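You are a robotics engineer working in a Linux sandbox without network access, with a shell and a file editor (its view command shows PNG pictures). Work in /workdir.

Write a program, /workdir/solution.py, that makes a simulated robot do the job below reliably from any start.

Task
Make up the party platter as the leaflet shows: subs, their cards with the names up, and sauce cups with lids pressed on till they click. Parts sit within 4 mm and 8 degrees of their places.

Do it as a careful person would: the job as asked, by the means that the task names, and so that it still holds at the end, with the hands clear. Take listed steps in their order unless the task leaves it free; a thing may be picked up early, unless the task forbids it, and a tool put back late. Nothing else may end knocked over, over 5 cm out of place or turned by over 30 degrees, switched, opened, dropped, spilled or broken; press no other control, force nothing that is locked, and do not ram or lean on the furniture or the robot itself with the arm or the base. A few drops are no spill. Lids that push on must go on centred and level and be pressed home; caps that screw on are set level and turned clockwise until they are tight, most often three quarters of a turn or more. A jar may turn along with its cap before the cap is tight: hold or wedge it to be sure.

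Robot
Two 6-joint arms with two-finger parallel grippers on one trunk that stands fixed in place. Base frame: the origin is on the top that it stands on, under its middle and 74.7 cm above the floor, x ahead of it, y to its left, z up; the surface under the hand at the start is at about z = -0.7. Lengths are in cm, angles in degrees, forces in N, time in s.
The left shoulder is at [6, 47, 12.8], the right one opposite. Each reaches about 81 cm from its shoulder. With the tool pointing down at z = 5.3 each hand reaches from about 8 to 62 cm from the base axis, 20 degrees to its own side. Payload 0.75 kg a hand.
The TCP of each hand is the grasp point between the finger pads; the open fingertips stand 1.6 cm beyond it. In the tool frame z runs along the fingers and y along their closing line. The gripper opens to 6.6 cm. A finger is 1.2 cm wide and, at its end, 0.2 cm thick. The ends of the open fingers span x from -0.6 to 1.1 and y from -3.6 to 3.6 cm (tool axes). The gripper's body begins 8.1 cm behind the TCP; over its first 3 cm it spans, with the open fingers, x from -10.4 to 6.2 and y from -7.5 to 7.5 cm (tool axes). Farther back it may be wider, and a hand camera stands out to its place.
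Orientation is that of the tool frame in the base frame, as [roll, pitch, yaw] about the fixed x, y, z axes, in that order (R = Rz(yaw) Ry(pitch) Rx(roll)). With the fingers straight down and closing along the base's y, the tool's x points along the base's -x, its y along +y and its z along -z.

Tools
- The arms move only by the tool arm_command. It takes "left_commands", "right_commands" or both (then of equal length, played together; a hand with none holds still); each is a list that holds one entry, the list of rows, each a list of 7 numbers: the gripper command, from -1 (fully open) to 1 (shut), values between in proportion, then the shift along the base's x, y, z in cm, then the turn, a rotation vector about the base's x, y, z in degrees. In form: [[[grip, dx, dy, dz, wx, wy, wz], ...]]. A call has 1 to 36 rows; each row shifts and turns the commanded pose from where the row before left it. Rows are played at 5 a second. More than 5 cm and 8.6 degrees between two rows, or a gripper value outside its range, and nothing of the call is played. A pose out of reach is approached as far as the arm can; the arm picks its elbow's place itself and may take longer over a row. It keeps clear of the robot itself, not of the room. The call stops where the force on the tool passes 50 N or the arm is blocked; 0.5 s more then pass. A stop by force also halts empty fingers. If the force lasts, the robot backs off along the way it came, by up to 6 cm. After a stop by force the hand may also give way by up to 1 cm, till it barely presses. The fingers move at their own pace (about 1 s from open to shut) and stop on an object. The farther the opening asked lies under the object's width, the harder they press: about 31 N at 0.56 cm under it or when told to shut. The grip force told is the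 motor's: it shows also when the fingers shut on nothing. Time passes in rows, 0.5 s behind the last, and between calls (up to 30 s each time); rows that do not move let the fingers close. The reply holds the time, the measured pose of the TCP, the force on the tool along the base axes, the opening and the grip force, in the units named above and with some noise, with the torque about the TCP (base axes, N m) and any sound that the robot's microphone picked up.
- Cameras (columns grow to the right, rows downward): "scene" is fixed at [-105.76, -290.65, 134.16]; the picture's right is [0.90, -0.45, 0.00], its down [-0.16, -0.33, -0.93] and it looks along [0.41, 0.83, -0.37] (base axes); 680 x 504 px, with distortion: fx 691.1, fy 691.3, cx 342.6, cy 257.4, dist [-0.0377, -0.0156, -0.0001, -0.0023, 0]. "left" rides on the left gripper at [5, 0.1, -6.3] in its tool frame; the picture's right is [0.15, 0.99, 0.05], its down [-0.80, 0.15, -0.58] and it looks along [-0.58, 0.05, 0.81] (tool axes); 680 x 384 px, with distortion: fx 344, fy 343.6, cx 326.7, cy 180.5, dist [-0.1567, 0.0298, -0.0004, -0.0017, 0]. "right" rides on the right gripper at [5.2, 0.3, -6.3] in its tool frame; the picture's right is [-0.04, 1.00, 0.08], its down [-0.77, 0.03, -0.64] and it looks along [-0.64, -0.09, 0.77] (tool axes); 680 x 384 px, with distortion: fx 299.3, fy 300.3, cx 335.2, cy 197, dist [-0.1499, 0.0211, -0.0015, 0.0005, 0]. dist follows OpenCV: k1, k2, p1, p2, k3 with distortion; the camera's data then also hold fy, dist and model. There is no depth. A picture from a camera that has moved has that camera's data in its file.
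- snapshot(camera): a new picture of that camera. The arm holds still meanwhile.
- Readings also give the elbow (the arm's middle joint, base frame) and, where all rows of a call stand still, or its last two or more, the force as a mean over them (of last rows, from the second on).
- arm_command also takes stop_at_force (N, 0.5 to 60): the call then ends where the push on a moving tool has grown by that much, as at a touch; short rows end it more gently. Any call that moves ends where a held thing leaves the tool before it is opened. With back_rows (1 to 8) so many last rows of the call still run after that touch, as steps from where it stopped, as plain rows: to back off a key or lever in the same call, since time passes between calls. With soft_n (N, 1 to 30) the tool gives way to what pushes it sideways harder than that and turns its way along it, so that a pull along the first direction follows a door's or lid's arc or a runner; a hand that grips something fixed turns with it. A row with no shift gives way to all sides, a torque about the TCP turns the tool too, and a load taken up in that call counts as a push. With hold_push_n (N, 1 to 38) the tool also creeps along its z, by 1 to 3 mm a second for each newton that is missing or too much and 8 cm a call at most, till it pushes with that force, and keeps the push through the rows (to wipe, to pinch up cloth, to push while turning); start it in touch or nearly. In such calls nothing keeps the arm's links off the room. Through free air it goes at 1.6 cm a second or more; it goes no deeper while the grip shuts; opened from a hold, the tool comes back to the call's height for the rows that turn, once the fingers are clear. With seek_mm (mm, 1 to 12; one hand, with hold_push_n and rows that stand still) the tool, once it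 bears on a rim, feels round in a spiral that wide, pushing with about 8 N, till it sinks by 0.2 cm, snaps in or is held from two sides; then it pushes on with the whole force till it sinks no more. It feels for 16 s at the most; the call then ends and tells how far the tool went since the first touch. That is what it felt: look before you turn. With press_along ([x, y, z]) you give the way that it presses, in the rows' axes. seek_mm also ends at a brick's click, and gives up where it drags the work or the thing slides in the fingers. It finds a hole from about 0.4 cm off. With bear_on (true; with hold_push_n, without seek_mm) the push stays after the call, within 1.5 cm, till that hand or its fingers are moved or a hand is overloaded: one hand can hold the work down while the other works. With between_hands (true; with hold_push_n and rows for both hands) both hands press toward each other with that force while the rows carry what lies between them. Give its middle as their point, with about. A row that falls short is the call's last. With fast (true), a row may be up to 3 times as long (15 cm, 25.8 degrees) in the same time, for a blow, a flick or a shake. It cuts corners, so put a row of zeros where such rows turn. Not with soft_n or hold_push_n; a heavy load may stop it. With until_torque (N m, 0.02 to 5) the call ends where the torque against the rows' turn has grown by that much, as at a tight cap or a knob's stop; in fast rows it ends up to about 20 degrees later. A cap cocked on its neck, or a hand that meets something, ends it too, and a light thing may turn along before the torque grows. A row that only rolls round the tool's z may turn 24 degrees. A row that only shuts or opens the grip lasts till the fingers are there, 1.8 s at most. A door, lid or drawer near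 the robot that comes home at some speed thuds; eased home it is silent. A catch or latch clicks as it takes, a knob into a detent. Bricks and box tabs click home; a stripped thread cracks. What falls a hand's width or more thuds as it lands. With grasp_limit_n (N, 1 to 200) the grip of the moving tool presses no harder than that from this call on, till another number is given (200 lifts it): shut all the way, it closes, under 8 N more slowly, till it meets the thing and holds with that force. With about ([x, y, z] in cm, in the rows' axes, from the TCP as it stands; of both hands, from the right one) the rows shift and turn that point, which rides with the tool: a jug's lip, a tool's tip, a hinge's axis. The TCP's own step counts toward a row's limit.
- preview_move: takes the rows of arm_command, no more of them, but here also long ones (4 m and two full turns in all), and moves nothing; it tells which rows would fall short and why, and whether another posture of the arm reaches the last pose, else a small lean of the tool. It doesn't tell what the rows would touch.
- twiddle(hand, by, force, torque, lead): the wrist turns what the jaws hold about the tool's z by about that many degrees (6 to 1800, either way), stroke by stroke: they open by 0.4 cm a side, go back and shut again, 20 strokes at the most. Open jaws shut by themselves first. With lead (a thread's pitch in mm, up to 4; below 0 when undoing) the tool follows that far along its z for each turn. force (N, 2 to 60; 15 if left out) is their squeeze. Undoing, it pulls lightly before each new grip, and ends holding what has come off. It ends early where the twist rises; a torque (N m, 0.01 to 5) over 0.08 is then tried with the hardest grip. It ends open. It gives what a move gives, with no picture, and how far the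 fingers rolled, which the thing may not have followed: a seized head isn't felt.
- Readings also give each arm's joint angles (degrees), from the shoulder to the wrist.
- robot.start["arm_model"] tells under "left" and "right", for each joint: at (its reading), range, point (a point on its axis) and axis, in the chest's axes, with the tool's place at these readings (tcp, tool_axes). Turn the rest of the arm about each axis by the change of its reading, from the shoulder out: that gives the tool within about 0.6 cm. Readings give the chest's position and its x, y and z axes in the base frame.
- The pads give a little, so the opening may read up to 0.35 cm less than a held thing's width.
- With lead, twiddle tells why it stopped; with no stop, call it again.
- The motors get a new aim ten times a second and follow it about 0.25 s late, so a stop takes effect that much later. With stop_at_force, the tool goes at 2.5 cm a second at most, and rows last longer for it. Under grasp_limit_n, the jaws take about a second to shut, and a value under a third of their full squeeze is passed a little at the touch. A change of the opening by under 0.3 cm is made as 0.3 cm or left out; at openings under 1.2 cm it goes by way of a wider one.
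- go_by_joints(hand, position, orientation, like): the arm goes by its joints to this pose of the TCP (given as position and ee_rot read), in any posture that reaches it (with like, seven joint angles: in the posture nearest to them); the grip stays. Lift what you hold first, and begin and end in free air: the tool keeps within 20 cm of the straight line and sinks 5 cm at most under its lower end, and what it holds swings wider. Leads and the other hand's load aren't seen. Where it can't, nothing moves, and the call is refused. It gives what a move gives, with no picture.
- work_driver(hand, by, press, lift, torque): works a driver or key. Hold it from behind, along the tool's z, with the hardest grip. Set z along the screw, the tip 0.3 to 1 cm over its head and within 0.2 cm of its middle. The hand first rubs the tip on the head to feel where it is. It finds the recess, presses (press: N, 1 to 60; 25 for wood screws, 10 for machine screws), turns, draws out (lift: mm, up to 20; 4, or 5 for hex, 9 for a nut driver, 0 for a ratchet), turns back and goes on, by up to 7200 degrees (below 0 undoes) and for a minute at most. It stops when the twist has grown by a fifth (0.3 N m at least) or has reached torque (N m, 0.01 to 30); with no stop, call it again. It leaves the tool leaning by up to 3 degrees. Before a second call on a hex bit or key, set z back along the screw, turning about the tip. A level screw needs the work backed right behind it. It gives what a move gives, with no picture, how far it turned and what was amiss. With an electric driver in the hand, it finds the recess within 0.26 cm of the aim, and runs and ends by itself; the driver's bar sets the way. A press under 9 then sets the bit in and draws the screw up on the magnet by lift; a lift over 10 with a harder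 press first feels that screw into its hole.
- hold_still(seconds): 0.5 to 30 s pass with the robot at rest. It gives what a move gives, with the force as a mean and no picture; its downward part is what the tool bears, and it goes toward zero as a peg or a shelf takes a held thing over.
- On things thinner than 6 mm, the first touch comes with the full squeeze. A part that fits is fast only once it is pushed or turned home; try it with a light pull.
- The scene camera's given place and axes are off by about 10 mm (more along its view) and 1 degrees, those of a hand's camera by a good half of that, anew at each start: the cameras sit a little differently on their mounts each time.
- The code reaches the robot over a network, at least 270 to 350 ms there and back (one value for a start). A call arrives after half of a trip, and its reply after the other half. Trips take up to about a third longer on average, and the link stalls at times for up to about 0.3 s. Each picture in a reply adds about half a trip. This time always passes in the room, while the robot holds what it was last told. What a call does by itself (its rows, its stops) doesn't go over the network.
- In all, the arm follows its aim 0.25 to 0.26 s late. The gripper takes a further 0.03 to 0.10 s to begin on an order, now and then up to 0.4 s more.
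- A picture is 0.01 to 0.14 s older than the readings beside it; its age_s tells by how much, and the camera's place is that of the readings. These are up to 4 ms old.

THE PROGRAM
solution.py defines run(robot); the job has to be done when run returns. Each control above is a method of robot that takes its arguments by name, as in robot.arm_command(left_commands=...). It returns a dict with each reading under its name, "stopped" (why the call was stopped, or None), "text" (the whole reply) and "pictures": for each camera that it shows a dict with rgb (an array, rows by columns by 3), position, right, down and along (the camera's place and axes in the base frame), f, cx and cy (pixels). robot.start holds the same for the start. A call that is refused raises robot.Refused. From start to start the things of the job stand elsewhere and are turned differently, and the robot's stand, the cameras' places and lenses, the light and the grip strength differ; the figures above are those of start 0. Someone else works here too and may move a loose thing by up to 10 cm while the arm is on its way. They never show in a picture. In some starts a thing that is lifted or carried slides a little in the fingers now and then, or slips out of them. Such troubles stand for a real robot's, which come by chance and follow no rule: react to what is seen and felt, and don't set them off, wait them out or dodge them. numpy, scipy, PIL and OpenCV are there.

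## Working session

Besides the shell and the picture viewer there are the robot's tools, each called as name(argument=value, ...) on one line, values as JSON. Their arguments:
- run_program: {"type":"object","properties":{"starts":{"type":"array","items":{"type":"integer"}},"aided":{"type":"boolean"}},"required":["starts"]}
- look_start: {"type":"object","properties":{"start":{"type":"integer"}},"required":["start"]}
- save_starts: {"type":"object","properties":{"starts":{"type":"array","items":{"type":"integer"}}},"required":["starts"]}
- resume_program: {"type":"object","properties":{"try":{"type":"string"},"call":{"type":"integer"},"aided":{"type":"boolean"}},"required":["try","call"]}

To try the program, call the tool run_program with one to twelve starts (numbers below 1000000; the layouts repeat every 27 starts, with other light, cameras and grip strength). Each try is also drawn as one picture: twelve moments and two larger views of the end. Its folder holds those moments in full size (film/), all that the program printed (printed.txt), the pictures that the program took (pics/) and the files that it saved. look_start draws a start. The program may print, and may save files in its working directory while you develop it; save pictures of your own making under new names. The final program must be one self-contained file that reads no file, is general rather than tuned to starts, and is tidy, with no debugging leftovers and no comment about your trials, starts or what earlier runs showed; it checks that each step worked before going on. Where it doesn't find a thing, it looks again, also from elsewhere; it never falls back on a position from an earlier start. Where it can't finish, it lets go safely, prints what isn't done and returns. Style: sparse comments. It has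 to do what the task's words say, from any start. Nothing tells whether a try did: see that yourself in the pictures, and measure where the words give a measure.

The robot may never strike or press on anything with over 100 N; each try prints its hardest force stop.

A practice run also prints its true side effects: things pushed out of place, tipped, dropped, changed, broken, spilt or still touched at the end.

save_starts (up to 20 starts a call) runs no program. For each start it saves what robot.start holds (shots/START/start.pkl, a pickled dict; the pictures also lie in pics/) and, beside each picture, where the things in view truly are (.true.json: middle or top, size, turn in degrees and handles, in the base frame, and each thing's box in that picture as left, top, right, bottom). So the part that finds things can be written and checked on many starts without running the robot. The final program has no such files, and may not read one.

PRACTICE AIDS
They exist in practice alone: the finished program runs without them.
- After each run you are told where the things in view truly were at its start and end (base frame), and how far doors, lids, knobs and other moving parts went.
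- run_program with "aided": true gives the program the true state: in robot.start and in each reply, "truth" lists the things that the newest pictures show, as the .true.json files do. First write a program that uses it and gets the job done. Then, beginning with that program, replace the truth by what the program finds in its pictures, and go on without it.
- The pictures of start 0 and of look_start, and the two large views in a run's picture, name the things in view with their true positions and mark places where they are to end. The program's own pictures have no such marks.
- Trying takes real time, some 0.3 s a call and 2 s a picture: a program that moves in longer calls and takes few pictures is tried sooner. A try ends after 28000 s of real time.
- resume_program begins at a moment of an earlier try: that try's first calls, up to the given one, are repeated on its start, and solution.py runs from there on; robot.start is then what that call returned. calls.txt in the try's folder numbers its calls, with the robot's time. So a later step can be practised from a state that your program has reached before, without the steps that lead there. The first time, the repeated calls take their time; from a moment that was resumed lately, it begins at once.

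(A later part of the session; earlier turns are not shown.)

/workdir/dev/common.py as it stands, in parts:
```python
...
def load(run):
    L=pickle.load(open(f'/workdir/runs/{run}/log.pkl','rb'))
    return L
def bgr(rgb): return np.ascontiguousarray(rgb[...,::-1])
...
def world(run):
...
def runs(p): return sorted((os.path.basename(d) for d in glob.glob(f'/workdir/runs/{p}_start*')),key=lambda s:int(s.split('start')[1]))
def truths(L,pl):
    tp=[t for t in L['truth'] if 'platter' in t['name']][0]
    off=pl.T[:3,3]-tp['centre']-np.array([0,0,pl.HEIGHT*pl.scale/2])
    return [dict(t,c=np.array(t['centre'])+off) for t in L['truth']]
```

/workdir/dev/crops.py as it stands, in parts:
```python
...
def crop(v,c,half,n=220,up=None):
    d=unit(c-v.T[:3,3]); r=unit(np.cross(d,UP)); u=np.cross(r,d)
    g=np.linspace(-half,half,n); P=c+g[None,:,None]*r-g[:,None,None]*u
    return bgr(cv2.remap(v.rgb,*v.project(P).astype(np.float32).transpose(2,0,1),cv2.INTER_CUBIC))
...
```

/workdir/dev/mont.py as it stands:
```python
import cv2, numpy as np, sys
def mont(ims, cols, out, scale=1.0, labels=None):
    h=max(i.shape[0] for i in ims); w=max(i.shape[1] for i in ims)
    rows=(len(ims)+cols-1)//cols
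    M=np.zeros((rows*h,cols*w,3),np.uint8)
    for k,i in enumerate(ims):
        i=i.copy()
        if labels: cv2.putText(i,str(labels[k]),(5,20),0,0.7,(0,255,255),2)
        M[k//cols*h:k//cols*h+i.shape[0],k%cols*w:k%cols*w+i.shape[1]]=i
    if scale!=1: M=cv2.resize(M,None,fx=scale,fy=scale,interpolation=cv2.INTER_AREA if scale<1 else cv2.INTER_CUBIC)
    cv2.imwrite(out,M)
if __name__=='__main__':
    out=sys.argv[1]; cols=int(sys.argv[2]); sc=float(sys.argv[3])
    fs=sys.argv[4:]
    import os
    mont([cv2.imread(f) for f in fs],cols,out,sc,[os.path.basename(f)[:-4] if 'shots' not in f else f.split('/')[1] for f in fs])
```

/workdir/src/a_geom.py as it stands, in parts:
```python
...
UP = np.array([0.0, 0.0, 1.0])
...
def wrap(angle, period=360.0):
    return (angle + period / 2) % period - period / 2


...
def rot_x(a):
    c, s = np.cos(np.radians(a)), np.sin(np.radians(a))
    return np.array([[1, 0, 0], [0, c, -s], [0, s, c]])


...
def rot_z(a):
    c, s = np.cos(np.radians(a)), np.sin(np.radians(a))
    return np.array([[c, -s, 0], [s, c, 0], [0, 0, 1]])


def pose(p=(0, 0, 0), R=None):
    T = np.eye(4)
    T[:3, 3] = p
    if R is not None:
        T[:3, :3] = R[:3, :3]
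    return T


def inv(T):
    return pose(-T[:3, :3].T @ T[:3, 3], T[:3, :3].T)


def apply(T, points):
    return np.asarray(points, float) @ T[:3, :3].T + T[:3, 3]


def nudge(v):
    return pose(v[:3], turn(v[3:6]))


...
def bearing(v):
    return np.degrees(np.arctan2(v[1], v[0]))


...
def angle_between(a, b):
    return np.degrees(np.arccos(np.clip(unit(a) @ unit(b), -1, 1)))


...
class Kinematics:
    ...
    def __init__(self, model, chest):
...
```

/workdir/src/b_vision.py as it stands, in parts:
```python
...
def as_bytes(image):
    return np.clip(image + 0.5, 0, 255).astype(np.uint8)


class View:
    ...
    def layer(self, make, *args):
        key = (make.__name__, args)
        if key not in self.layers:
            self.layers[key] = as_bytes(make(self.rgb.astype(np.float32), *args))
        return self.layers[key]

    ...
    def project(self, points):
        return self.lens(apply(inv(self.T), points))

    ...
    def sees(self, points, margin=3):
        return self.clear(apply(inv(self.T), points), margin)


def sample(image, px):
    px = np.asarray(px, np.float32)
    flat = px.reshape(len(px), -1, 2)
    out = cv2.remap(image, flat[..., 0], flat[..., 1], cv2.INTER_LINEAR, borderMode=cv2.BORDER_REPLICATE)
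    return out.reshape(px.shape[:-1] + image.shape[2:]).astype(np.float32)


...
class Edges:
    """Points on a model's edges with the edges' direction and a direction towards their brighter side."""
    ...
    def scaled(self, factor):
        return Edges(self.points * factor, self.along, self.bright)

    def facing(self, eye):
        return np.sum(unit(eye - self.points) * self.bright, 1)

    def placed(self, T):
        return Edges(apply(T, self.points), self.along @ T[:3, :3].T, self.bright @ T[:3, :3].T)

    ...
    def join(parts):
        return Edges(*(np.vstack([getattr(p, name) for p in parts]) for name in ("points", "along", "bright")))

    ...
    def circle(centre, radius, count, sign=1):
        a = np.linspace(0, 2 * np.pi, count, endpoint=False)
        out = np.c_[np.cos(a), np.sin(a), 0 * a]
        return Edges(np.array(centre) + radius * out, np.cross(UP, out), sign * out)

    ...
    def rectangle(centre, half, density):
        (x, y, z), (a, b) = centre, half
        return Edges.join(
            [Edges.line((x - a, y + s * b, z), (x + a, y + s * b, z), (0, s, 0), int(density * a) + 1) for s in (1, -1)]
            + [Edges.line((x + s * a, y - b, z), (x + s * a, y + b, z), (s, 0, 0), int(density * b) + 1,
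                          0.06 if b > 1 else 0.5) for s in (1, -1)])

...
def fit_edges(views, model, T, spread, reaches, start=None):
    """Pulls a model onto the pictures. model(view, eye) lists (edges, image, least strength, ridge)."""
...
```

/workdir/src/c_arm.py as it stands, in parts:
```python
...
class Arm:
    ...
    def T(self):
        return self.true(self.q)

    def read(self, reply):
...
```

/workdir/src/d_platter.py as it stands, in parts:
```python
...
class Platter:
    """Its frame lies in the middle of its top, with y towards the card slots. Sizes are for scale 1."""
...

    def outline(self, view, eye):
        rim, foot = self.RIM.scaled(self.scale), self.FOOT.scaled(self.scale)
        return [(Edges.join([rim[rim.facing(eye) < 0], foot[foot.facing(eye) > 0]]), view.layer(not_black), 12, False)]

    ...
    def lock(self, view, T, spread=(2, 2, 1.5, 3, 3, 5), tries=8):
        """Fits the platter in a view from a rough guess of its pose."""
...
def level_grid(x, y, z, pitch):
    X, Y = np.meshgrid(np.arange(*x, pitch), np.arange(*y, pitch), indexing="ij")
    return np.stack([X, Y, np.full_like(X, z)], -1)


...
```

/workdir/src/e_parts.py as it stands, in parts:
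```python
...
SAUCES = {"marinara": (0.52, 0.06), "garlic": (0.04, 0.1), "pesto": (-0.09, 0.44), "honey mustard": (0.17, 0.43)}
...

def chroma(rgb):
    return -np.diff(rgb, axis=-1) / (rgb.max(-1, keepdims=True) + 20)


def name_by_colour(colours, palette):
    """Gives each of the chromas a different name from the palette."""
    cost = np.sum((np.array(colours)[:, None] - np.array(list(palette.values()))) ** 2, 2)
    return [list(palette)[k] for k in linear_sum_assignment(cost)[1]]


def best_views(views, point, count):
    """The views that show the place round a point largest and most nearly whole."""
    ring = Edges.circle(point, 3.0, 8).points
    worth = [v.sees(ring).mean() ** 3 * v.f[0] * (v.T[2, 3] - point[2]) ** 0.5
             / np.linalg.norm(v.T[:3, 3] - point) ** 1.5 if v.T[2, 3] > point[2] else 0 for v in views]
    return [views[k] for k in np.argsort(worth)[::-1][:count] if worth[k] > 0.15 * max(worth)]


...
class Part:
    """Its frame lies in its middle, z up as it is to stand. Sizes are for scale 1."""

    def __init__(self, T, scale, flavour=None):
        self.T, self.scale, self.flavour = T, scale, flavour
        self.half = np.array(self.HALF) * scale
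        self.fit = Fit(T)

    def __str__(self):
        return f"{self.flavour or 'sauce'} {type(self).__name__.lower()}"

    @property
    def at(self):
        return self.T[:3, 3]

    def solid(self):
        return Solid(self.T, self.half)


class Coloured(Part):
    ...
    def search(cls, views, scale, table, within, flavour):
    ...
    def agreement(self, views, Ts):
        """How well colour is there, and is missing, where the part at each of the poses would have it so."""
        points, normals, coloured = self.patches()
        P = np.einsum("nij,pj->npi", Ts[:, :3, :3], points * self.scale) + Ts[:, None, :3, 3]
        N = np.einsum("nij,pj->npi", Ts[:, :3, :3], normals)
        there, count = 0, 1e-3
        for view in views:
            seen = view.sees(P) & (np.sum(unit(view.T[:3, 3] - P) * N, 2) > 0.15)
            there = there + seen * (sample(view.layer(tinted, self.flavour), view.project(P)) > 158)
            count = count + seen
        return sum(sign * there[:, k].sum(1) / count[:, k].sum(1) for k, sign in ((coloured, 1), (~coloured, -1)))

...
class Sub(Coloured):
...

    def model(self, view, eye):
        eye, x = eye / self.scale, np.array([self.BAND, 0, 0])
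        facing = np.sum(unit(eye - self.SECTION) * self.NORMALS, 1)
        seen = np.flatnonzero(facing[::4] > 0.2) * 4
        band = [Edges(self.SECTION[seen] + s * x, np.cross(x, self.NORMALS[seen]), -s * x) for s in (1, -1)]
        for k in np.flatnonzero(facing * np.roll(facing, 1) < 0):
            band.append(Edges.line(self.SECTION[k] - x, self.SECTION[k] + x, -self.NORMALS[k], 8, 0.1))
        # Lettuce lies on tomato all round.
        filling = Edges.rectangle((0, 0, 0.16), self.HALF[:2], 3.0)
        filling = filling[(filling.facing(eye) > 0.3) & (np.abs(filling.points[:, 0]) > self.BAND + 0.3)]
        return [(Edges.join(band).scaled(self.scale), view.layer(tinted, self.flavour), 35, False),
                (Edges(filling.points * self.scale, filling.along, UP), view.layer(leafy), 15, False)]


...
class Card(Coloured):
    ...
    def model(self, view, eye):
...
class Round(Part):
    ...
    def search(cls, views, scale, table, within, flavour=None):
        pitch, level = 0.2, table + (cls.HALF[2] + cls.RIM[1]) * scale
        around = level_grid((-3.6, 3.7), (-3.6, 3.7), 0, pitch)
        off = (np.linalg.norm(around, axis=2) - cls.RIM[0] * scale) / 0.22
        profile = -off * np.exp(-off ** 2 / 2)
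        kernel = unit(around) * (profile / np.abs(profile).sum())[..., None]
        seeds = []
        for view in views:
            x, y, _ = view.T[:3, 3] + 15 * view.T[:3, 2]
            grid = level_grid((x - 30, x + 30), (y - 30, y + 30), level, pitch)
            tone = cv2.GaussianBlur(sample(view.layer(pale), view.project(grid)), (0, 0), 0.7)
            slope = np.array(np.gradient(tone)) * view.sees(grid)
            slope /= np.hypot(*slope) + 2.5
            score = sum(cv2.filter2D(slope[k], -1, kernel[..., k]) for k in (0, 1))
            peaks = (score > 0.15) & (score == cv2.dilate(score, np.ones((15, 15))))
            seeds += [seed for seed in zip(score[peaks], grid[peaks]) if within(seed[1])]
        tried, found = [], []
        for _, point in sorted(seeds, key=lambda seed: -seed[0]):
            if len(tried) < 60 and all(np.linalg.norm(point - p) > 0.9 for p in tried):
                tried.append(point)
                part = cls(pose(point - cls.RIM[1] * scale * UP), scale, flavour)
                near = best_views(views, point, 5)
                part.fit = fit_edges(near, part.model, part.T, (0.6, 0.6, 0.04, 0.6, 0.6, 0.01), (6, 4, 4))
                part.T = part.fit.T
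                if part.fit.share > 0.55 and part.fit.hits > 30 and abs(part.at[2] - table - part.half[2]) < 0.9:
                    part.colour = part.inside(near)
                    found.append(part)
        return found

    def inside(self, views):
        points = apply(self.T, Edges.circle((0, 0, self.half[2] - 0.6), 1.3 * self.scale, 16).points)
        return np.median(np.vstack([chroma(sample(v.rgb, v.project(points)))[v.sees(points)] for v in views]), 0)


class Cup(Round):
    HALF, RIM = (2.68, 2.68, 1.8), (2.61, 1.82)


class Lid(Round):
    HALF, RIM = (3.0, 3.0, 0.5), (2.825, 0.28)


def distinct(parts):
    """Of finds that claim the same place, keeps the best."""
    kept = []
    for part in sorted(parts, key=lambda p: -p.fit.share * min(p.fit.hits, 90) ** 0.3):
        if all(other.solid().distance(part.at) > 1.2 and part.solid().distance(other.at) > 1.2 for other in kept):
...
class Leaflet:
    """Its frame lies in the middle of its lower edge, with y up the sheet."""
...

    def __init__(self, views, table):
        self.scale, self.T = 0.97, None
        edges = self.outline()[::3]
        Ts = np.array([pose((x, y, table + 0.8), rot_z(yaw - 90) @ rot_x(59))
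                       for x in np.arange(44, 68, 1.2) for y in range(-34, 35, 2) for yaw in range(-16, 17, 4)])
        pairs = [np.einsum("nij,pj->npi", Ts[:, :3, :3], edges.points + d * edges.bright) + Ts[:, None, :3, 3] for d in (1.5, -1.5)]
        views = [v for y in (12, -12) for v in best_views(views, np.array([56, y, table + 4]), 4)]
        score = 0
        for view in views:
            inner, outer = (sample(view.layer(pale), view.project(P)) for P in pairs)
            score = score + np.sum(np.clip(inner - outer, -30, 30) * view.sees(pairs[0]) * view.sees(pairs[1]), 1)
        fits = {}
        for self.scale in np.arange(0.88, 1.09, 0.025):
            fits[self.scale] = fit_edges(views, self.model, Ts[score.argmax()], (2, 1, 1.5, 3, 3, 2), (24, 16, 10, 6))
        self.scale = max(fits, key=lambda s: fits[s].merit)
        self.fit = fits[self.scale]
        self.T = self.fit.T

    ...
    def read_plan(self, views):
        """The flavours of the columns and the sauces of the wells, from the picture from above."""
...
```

```bash
cd /workdir/dev && cat ../runs/014_start9/out.txt | head -40; python3 -c "
from common import *
L,arms,views,pl=world('014_start9')
mont([bgr(v.rgb) for v in views[2:26:2]],3,'/tmp/m.png',0.7)
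for run in ('015_start22','015_start18'):
    print([t for t in load(run)['truth'] if t['name'].split()[-1] in('holder','board')])
"
```

```text
left fingers [(85, 1.0), (86, 1.0), (79, 0.92)]
right fingers [(88, 1.0), (85, 0.97), (83, 0.93)]
left 0 0.0 
left 0 0.0 
left 0 0.0 
left 0 0.0 
left 0 0.0 
left 0 0.0 
left 48 0.18 
left 53 0.2 
left 74 0.27 
left 74 0.27 
left 47 0.23 
left 65 0.23 
left 77 0.31 
left 49 0.2 
right 292 1.0 [0.] 0.9655
right 222 1.0 [0. 0.] 0.9482
right 227 1.0 [0. 0. 0.] 0.9456
right 135 1.0 [0. 0. 0.] 0.9464
right 112 1.0 [0. 0. 0.] 0.9466
right 117 1.0 [0. 0. 0.] 0.9465
right 278 1.0 [0. 0. 0.] 0.9475
right 256 1.0 [0. 1. 1.] 0.9471
right 266 1.0 [1. 1. 0.] 0.9473
right 286 1.0 [2. 0. 1.] 0.9478
right 261 1.0 [0. 2. 1.] 0.9477
right 259 1.0 [2. 1. 1.] 0.9475
right 254 1.0 [1. 1. 2.] 0.9472
right 218 1.0 [1. 2. 1.] 0.9473
[1. 1. 1. 0. 0. 0. 1. 1. 1. 3. 1. 1. 2. 1.]
[ 39.02 -11.64   1.39] -87.1546412891262 30.312183087799646 {'name': 'party platter', 'centre': [38.1, -11.1, 0.7], 'size': [30.3, 23.9, 1.7], 'yaw': -86.0, 'tilt': 0, 'foot_top_z': [-0.2, 1.5]}
[ 0.    0.    0.    0.    0.    0.    0.    0.    0.    0.    0.    0.69  0.15 -0.14  0.24  0.4  -0.13]
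[ 0.    0.22 -0.02 -2.   -1.6   1.44  0.    0.   -0.05  0.06 -0.1  -0.33 -0.29 -0.19  0.06 -0.1   0.28]
[{'name': 'sub board', 'centre': [38.7, 47.1, -0.2], 'size': [24.8, 27.6, 1.2], 'yaw': -81.0, 'tilt': 0, 'foot_top_z': [-0.8, 0.4]}, {'name': 'card holder', 'centre': [39.5, -11.2, -0.1], 'size': [7.8, 11.2, 1.5], 'yaw': -114.0, 'tilt': 0, 'foot_top_z': [-0.8, 0.7]}]
[{'name': 'sub board', 'centre': [39.0, 46.6, 0.4], 'size': [23.2, 25.3, 1.3], 'yaw': -92.0, 'tilt': 0, 'foot_top_z': [-0.2, 1.1]}]
```

View /tmp/m.png

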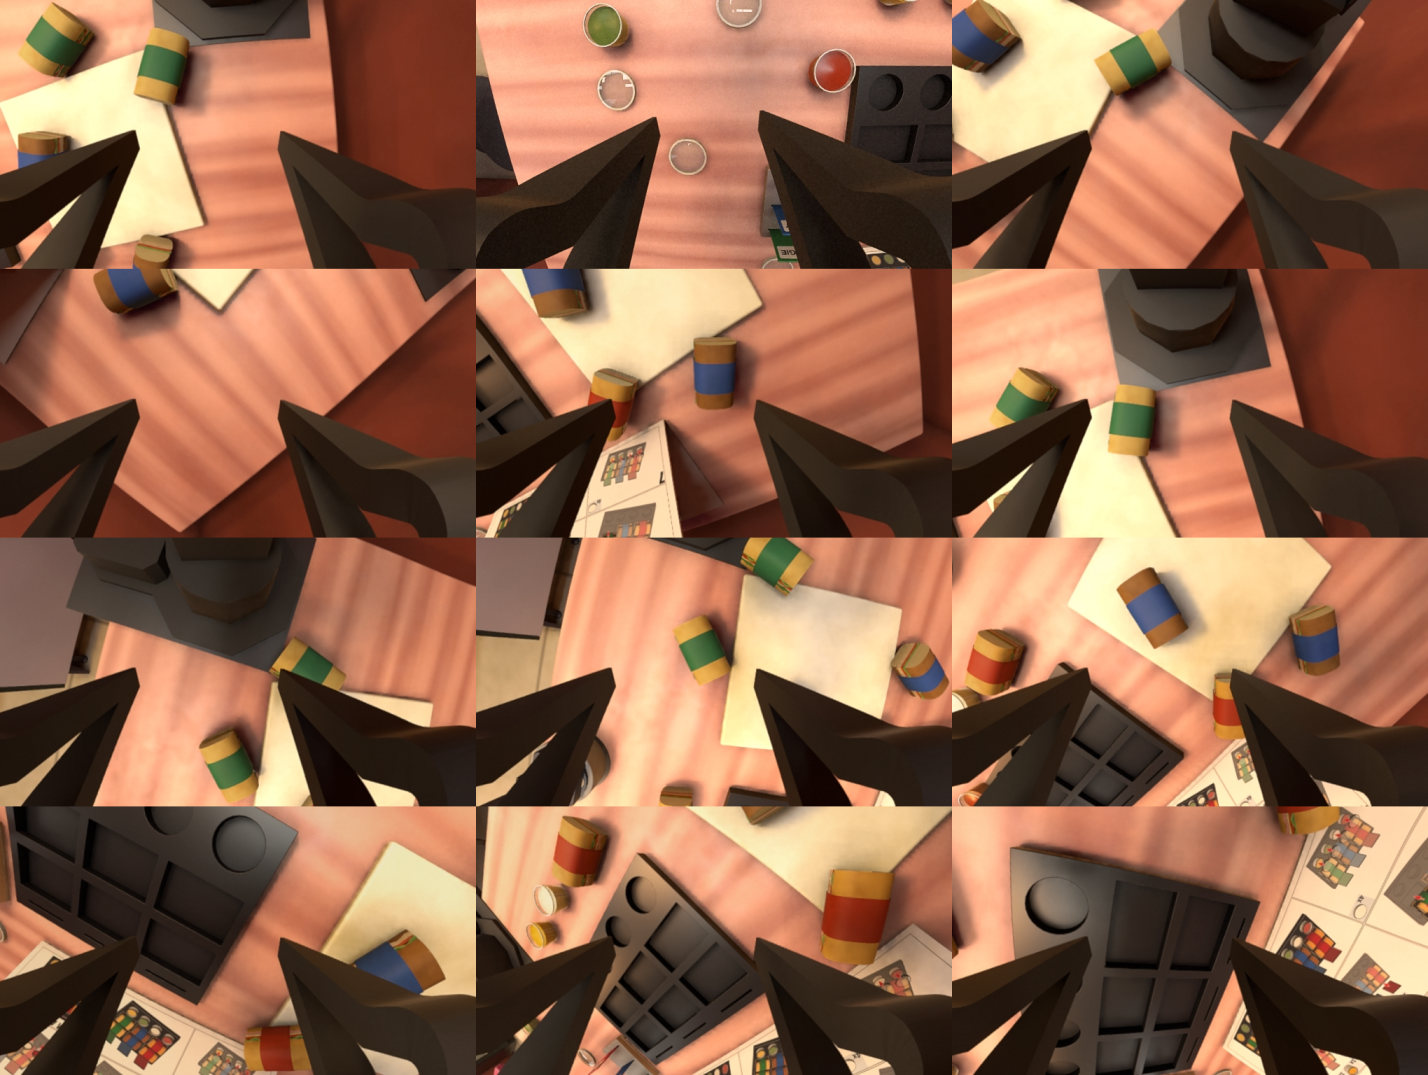

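```bash
cd /workdir/dev && cat > t.py <<'E'
from common import *
L,arms,views,pl=world('014_start9')
ims=[]
for k in (12,11,13):
    view=views[6+k]; scale=.96; top=1.2
    pitch = 0.6
    grid = level_grid((0, 80), (-60, 60), top, pitch)
    seen = view.sees(grid)
    tone = sample(view.layer(not_black), view.project(grid))
    black = (seen * np.clip((135 - tone) / 25, -1, 1)).astype(np.float32)
    around = level_grid((-23.4, 23.5), (-23.4, 23.5), 0, pitch)
    guesses = []
    for yaw in range(0, 180, 6):
        beyond = (np.abs(around @ rot_z(yaw))[..., :2] - np.multiply(Platter.HALF, scale)).max(2)
        score = cv2.filter2D(black, -1, np.where(beyond < 0, 1.0, -1.5 * (beyond < 3)), borderType=cv2.BORDER_CONSTANT)
        guesses.append((score.max(), yaw, grid[np.unravel_index(score.argmax(), score.shape)]))
    g=max(guesses,key=lambda g:g[0]); print(g)
    for extra in (0,180,90,270):
        f=Platter(None,scale).lock(view,pose(g[2],rot_z(g[1]+extra)),(3,3,3,4,4,8),4); print(f.hits,round(f.share,2),end='; ')
    f=pl.lock(view,pl.T); print('true',f.hits,f.share,f.T[:3,3])
    ims+=[bgr(view.rgb),cv2.resize(np.dstack([as_bytes(128+127*black)]*3),None,fx=2.8,fy=2.8)]
mont(ims,2,'/tmp/m.png',0.7)
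E
python3 t.py
```

```text
(np.float32(1528.38), 0, array([36. , -6.6,  1.2]))
67 0.36; 53 0.39; 68 0.5; 93 1.0; true 93 1.0 [ 39.46 -10.84   1.08]
(np.float32(480.0), 30, array([57.6, 30.6,  1.2]))
0 0.0; 0 0.0; 17 0.28; 6 0.38; true 0 0.0 [ 39.02 -11.64   1.39]
(np.float32(1387.04), 90, array([39. , -6.6,  1.2]))
25 0.23; 54 1.0; 26 0.26; 29 0.27; true 54 1.0 [ 39.35 -11.15   2.28]
```

View /tmp/m.png

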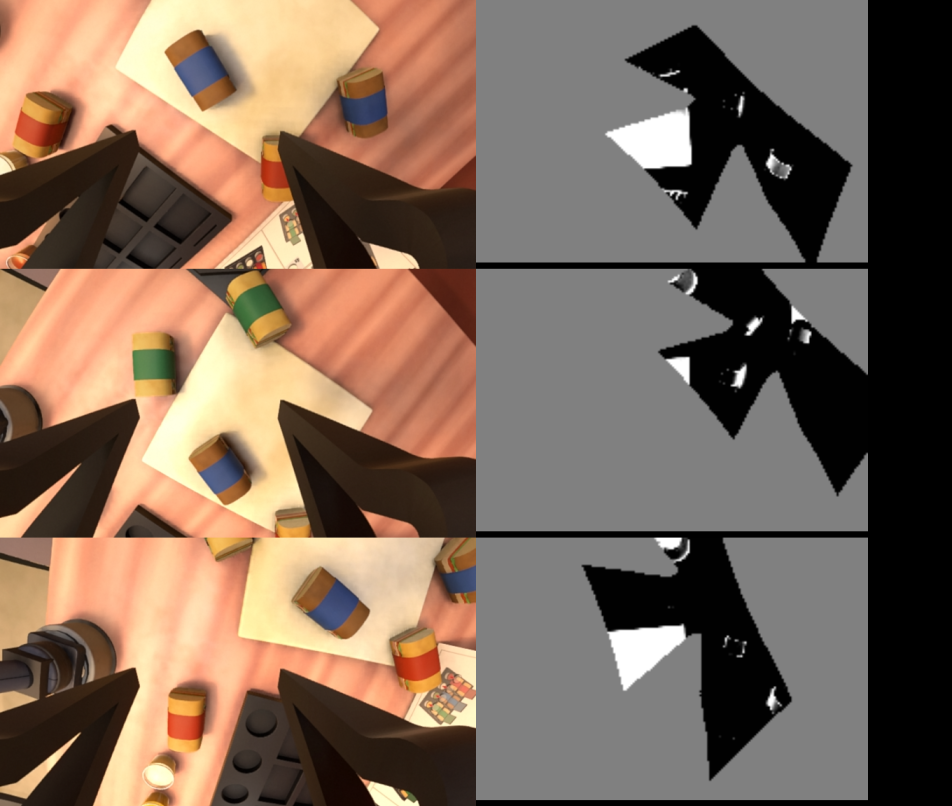

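```bash
cd /workdir/dev && cat > det1.py <<'E'
from common import *
import time, io, multiprocessing as mp
cv2.setNumThreads(1)
KINDS=os.environ.get('K','SCUL')
def one(run):
    out=io.StringIO(); P=lambda *a:print(*a,file=out)
    L,arms,views,pl=world(run); s=pl.scale; table=pl.T[2,3]-pl.HEIGHT*s
    t0=time.time()
    lf=Leaflet(views,pl); plan=lf.read_plan(views); t1=time.time()
    def within(p):
        q=apply(inv(lf.T),p)
        return min(np.hypot(*(p-a.kin.shoulder)[:2]) for a in arms)<76 and p[0]>-8 and not (abs(q[0])<21*lf.scale and q[2]<1)
    found=[]
    for K,c in ((Sub,'S'),(Card,'C')):
        if c in KINDS:
            for fl in FLAVOURS: found+=K.search(views,s,table,within,fl)
    t2=time.time()
    for K,c in ((Cup,'U'),(Lid,'L')):
        if c in KINDS: found+=K.search(views,s,table,within)
    n=len(found); found=distinct(found)
    cups=[p for p in found if isinstance(p,Cup)][:4]
    if cups:
        for c,nm in zip(cups,name_by_colour([c.colour for c in cups],SAUCES)): c.flavour=nm
    TT=[t for t in truths(L,pl) if {'sub':'S','card':'C','cup':'U','lid':'L'}.get(t['name'].split()[-1],'?') in KINDS]; worst=0; low=1
    msg=[]
    for p in found:
        t=min(TT,key=lambda t:np.linalg.norm(t['c']-p.at)); d=p.at-t['c']; tilt=angle_between(p.T[:3,2],UP)
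        yaw=wrap(bearing(p.T[:3,0])-t['yaw'],180)*isinstance(p,Coloured)
        ok=str(p).split()[0]==t['name'].split()[0] and str(p).split()[-1]==t['name'].split()[-1] and np.linalg.norm(d)<1.2 and abs(tilt-t['tilt'])<6 and abs(yaw)<5
        if ok: t['ok']=1; worst=max(worst,np.linalg.norm(d)); low=min(low,p.fit.share)
        elif isinstance(p,Lid) and sum(isinstance(q,Lid) for q in found)==4: low=min(low,p.fit.share)
        else: msg.append(('   ?',p,p.at,round(p.fit.share,2),p.fit.hits,'tilt',round(tilt),'| near',t['name'],d,t['tilt'],round(yaw)))
    P(run,'leaf',round(lf.scale,2),round(lf.fit.share,2),np.round(lf.T[:3,3],1),round(angle_between(lf.T[:3,2],UP)),plan and ''.join(x[0] for x in plan[0]+plan[1]),'t',np.round(np.diff([t0,t1,t2,time.time()])),n,len(found),'worst',round(worst,2),'low',round(low,2))
    for m in msg: P(*m)
    for t in TT:
        if 'ok' not in t: P('   MISSED',t['name'],t['c'])
    return out.getvalue()
if __name__=='__main__':
    R=[r for r in sum((runs(p) if '_' not in p else [p] for p in sys.argv[1:]),[]) if r!='014_start9']
    with mp.Pool(2) as pool:
        for o in pool.imap(one,R): print(o,end='',flush=True)
E
cat > t.py <<'E'
from common import *
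ims=[];lab=[]
for run in runs('01[345]')[::2]:
    L,arms,views,pl=world(run)
    ims.append(bgr(views[-1].rgb)); lab.append(run[9:])
mont(ims[:12],3,'/tmp/m.png',0.7,lab)
print([t for t in load('015_start19')['truth'] if 'leaflet' in t['name']])
E
python3 t.py
```

```text
[{'name': 'platter leaflet', 'centre': [64.9, 8.7, 13.3], 'size': [42.9, 19.7, 27.1], 'yaw': -93.0, 'tilt': 0, 'foot_top_z': [-0.2, 26.9]}]
```

View /tmp/m.png

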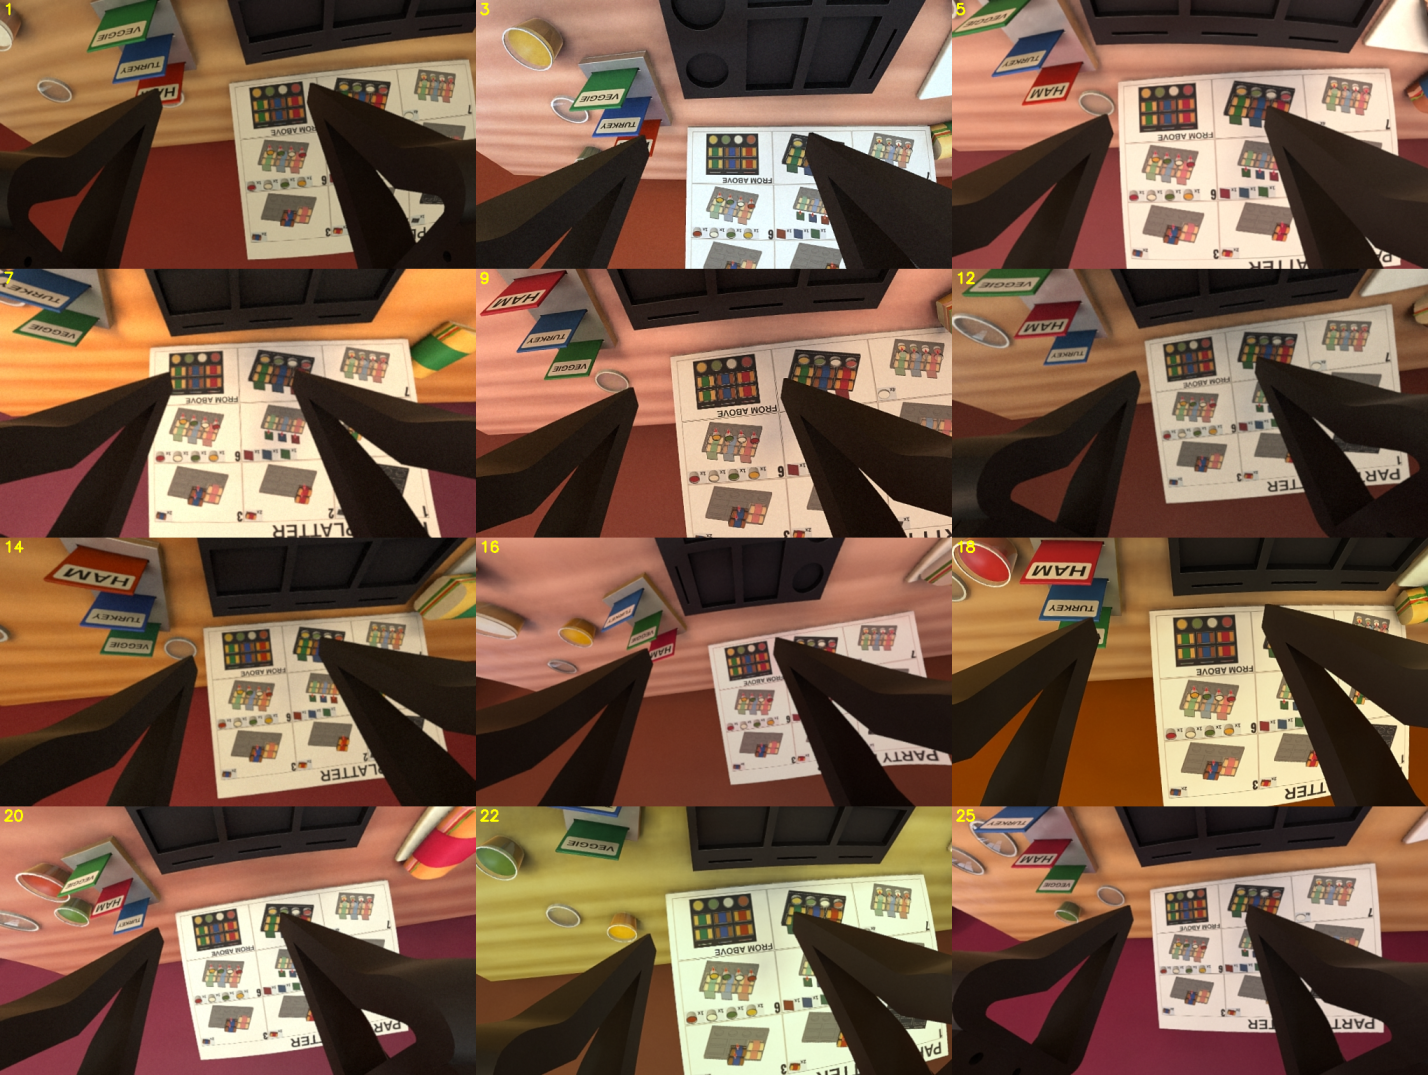

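```bash
cd /workdir && python3 - <<'E'
import re
s=open('src/e_parts.py').read()
a=s.index('    def __init__(self, views, table):\n        self.scale, self.T = 0.97'); b=s.index('    def model(self, view, eye):\n        return [(self.outline()')
s=s[:a]+'''    def __init__(self, views, platter):
        self.scale, self.T = 0.97, None
        (_, y, _), foot = platter.T[:3, 3], platter.table + 0.8
        edges = self.outline()[::3]
        Ts = np.array([pose((x, y + dy, foot), rot_z(yaw - 90) @ rot_x(59))
                       for x in np.arange(44, 68, 1.2) for dy in range(-20, 21, 2) for yaw in range(-16, 17, 4)])
        pairs = [placed(Ts, edges.points + d * edges.bright) for d in (1.0, -2.0)]
        views = [v for dy in (12, -12) for v in best_views(views, np.array([58, y + dy, foot + 6]), 3)]
        score = 0
        for view in views:
            inner, outer = (sample(view.layer(whitest), view.project(P)) for P in pairs)
            score = score + np.sum((inner - outer) * view.sees(pairs[0]) * view.sees(pairs[1]), 1)
        fits = {}
        for self.scale in np.arange(0.88, 1.09, 0.025):
            fits[self.scale] = fit_edges(views, self.model, Ts[score.argmax()], (2, 1, 1.5, 3, 3, 2), (24, 16, 10, 6))
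        self.scale = max(fits, key=lambda s: fits[s].merit)
        self.fit = fits[self.scale]
        self.T = self.fit.T

    def outline(self):
        edges = Edges.rectangle((0, self.HEIGHT / 2, 0), (self.WIDTH / 2, self.HEIGHT / 2), 2).scaled(self.scale)
        return Edges(edges.points, edges.along, -edges.bright)

'''+s[b:]
s=s.replace('''def chroma(rgb):''','''def whitest(rgb):
    tone = rgb.min(2)
    return 700 * (tone / np.percentile(tone, 99) - 0.55)


def chroma(rgb):''')
s=s.replace('''        P = np.einsum("nij,pj->npi", Ts[:, :3, :3], points * self.scale) + Ts[:, None, :3, 3]
        N = np.einsum("nij,pj->npi", Ts[:, :3, :3], normals)
''','''        P = placed(Ts, points * self.scale)
        N = placed(Ts, points * self.scale + normals) - P
''')
open('src/e_parts.py','w').write(s)
s=open('src/a_geom.py').read()
s=s.replace('''def nudge(v):''','''def placed(Ts, points):
    """The points as each of the poses carries them."""
    return np.asarray(points, float) @ np.swapaxes(Ts[:, :3, :3], 1, 2) + Ts[:, None, :3, 3]


def nudge(v):''')
open('src/a_geom.py','w').write(s)
s=open('src/d_platter.py').read()
s=s.replace('''    def outline(self, view, eye):''','''    @property
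    def table(self):
        return self.T[2, 3] - self.HEIGHT * self.scale

    def outline(self, view, eye):''')
open('src/d_platter.py','w').write(s)
E
cd dev; cat > t.py <<'E'
from common import *
from crops import crop
ims=[]
for run in runs('01[345]')[::3]:
    L,arms,views,pl=world(run)
    t=[t for t in truths(L,pl) if 'garlic' in t['name']]
    if not t: continue
    c=t[0]['c']
    r=[crop(v,c,4,170) for v in best_views(views,c,4)]
    ims+=r+[0*r[0]]*(4-len(r))
mont(ims,8,'/tmp/m.png')
E
python3 t.py
```

```text
(no output)
```

View /tmp/m.png

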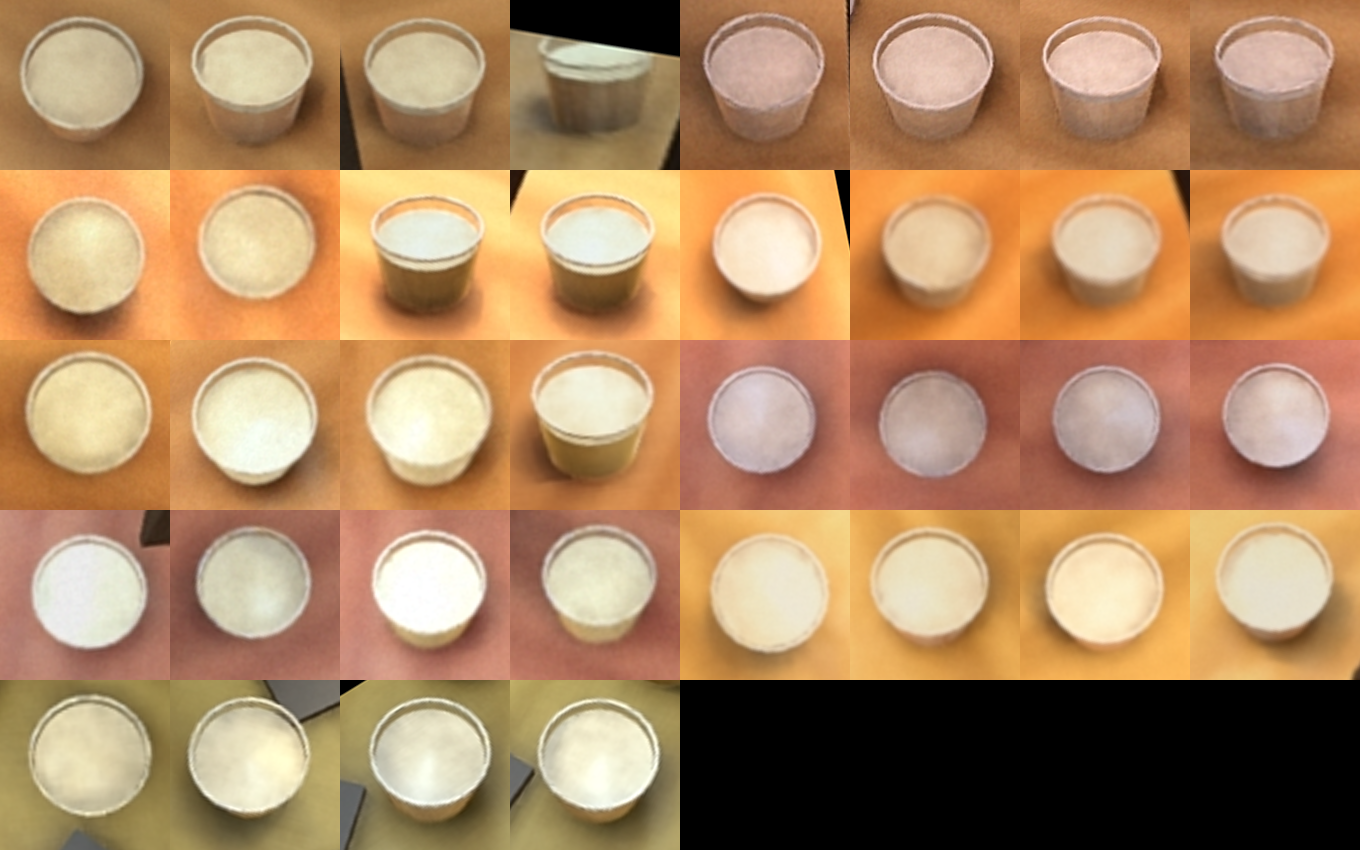

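```bash
cd /workdir && python3 - <<'E'
s=open('src/e_parts.py').read()
s=s.replace('''                near = best_views(views, point, 5)
                part.fit = fit_edges(near''','''                near = best_views(views, point, 5)
                part.colour = part.inside(near)
                part.fit = fit_edges(near''')
s=s.replace('''    HALF, RIM = (2.68, 2.68, 1.8), (2.61, 1.82)
''','''    HALF, RIM = (2.68, 2.68, 1.8), (2.61, 1.82)

    def model(self, view, eye):
        if np.linalg.norm(self.colour - SAUCES["garlic"]) > 0.2:
            return super().model(view, eye)
        # Against a white sauce, only the rim's outer edge shows all round.
        (rim, *rest), = super().model(view, eye)
        outer = Edges.circle((0, 0, self.RIM[1] - 0.06), self.RIM[0] + 0.1, 48, -1).scaled(self.scale)
        far = rim.facing(eye) < -0.25
        return [(rim[far], *rest), (outer[~far], view.layer(pale), 8, False)]
''')
open('src/e_parts.py','w').write(s)
E
cd dev; time python3 det1.py '01[345]'
```

```text
013_start1 leaf 0.96 0.98 [52.6 20.   0.2] 62 htvmgph t [1. 6. 5.] 17 17 worst 0.23 low 0.82
013_start2 leaf 0.96 0.95 [53.2 -8.1 -0.3] 63 htvmgph t [1. 7. 5.] 17 17 worst 0.27 low 0.87
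   ? veggie sub [54.56 20.98  1.45] 0.76 227 tilt 178 | near veggie sub [ 0.17  0.02 -0.33] 0 0
   MISSED veggie sub [54.39 20.95  1.78]
013_start3 leaf 1.01 0.97 [55.2 15.1  0.3] 59 htvmgph t [1. 9. 5.] 17 17 worst 0.15 low 0.9
013_start4 leaf 1.01 1.0 [57.4  4.8 -0.6] 61 htvmgph t [1. 8. 4.] 17 17 worst 0.16 low 0.88
013_start5 leaf 0.98 0.97 [50.8 -0.9 -0. ] 61 htvmgph t [1. 7. 4.] 16 16 worst 0.38 low 0.8
   MISSED veggie card [ 36.52 -27.68   3.85]
013_start6 leaf 0.93 0.97 [57.6  0.2 -0. ] 62 htvmgph t [1. 5. 5.] 17 17 worst 0.97 low 0.66
013_start7 leaf 1.06 0.92 [ 55.4 -11.3   0.4] 61 htvmgph t [1. 7. 4.] 16 16 worst 0.4 low 0.8
   ? veggie sub [56.36 15.75  1.91] 0.75 212 tilt 177 | near veggie sub [ 0.31 -0.27 -0.08] 0 0
   MISSED turkey card [ 44.54 -39.68   3.79]
   MISSED veggie sub [56.04 16.02  1.99]
013_start8 leaf 1.03 1.0 [51.6  3.4  0.5] 60 htvmgph t [1. 6. 4.] 17 17 worst 0.17 low 0.88
014_start11 leaf 0.98 0.97 [53.5 -1.3  0.3] 61 htvmgph t [1. 5. 4.] 16 16 worst 0.29 low 0.81
   ? veggie sub [11.71 21.83  2.56] 1.0 276 tilt 153 | near veggie sub [0.32 0.26 0.08] 25 -1
   MISSED turkey card [ 50.59 -33.03   3.68]
   MISSED veggie sub [11.39 21.57  2.48]
014_start12 leaf 0.98 0.94 [53.2  9.9 -0.3] 62 htvmgph t [1. 7. 5.] 18 17 worst 0.35 low 0.79
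014_start13 leaf 1.03 1.0 [55.5  2.7 -0.2] 59 htvmgph t [1. 8. 5.] 17 17 worst 0.44 low 0.76
   ? ham sub [19.25 28.39  1.82] 0.91 204 tilt 6 | near ham sub [-0.24 -0.09  0.07] 0 0
   MISSED ham sub [19.49 28.48  1.75]
014_start14 leaf 0.98 0.96 [55.8 11.2 -0.1] 61 htvmgph t [1. 8. 5.] 17 17 worst 0.49 low 0.8
014_start15 leaf 1.01 0.91 [55.7 15.8 -0.1] 61 htvmgph t [1. 8. 5.] 17 17 worst 0.35 low 0.9
014_start16 leaf 1.06 0.99 [52.6 -5.3  0. ] 61 htvmgph t [1. 7. 5.] 19 17 worst 0.3 low 0.71
014_start17 leaf 1.01 0.99 [56.5 10.9 -0.2] 61 htvmgph t [1. 8. 5.] 17 17 worst 0.24 low 0.87
015_start18 leaf 0.96 0.91 [55.9 15.3  0.1] 61 None t [1. 7. 5.] 17 17 worst 0.4 low 0.88
015_start19 leaf 1.03 1.0 [55.5  9.8  0. ] 61 htvmgph t [1. 5. 5.] 17 17 worst 0.38 low 0.72
015_start20 leaf 1.03 0.97 [53.8 -2.7 -0. ] 62 htvmgph t [1. 9. 5.] 17 17 worst 0.4 low 0.91
   ? ham sub [29.02 42.08  1.69] 0.95 215 tilt 17 | near ham sub [-0.25 -0.06 -0.1 ] 0 1
   MISSED ham sub [29.28 42.14  1.79]
015_start21 leaf 1.01 1.0 [56.2 -0.6 -0.1] 60 htvmgph t [1. 8. 5.] 17 17 worst 0.3 low 0.91
   ? ham sub [22.99 32.72  3.11] 0.89 210 tilt 7 | near ham sub [0.14 0.15 0.21] 0 0
   MISSED ham sub [22.86 32.56  2.9 ]
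015_start22 leaf 1.08 1.0 [57.  12.9 -0.3] 60 htvmgph t [1. 6. 5.] 17 17 worst 0.33 low 0.87
   ? turkey sub [57.64 48.01  1.18] 0.97 258 tilt 178 | near turkey sub [ 0.11  0.02 -0.15] 0 0
   ? ham sub [21.94 24.48  1.29] 0.89 219 tilt 169 | near ham sub [ 0.21  0.19 -0.04] 0 2
   MISSED ham sub [21.73 24.29  1.33]
   MISSED turkey sub [57.53 47.99  1.33]
015_start24 leaf 0.93 0.99 [57.1  2.3 -0.1] 61 htvmgph t [1. 5. 5.] 17 17 worst 0.29 low 0.72
015_start25 leaf 0.93 0.98 [58.1 -4.5 -0.4] 61 htvmgph t [ 1. 10.  5.] 18 17 worst 0.25 low 0.86
   ? turkey sub [50.83 38.01  1.65] 0.97 224 tilt 8 | near turkey sub [ 0.07 -0.01  0.07] 0 -1
   ? ham sub [32.75 37.04  2.59] 0.85 192 tilt 21 | near ham sub [0.09 0.03 0.21] 11 0
   MISSED ham sub [32.66 37.01  2.38]
   MISSED turkey sub [50.76 38.01  1.58]
015_start26 leaf 0.98 0.95 [52.7  1.7 -0.3] 59 htvmgph t [1. 7. 5.] 16 16 worst 0.17 low 0.88
   MISSED turkey card [ 36.15 -39.21   3.66]
013_start27 leaf 1.06 1.0 [51.8 -1.1 -0.3] 60 htvmgph t [1. 8. 5.] 16 16 worst 0.55 low 0.85
   MISSED ham sub [41.74 50.69  1.75]
015_start77 leaf 0.93 0.89 [ 53.4 -16.1   0.3] 61 htvmgph t [1. 9. 5.] 14 14 worst 0.32 low 0.82
   MISSED ham sub [31.96 38.12  2.2 ]
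   MISSED ham card [ 39.76 -45.18   4.  ]
   MISSED turkey card [ 35.16 -46.08   4.  ]
014_start91 leaf 1.01 1.0 [55.8  4.   0.2] 60 htvmgph t [1. 6. 4.] 16 16 worst 0.18 low 0.85
   ? veggie sub [23.25 42.04  2.32] 0.95 252 tilt 154 | near veggie sub [ 0.17  0.13 -0.24] 23 0
   MISSED turkey sub [38.68 57.81  2.06]
   MISSED veggie sub [23.08 41.91  2.56]
real	2m47.287s
user	5m24.527s
sys	0m1.612s
```

```bash
cd /workdir/dev; cat > t.py <<'E'
from common import *
from crops import crop
ims=[]
for run,c in (('013_start27',[41.74,50.69,1.75]),('015_start77',[31.96,38.12,2.2]),('014_start91',[38.68,57.81,2.06]),('013_start2',[54.39,20.95,1.78]),('014_start11',[11.39,21.57,2.48]),('015_start22',[21.73,24.29,1.33]),('015_start22',[57.53,47.99,1.33]),('015_start20',[29.28,42.14,1.79]),
  ('013_start5',[36.52,-27.68,3.85]),('013_start7',[44.54,-39.68,3.79]),('014_start11',[50.59,-33.03,3.68]),('015_start77',[35.16,-46.08,4.])):
    L,arms,views,pl=world(run); c=np.array(c)
    r=[crop(v,c,5.5,180) for v in best_views(views,c,4)]
    ims+=r+[0*r[0]]*(4-len(r))
mont(ims,8,'/tmp/m.png')
E
python3 t.py
```

```text
(no output)
```

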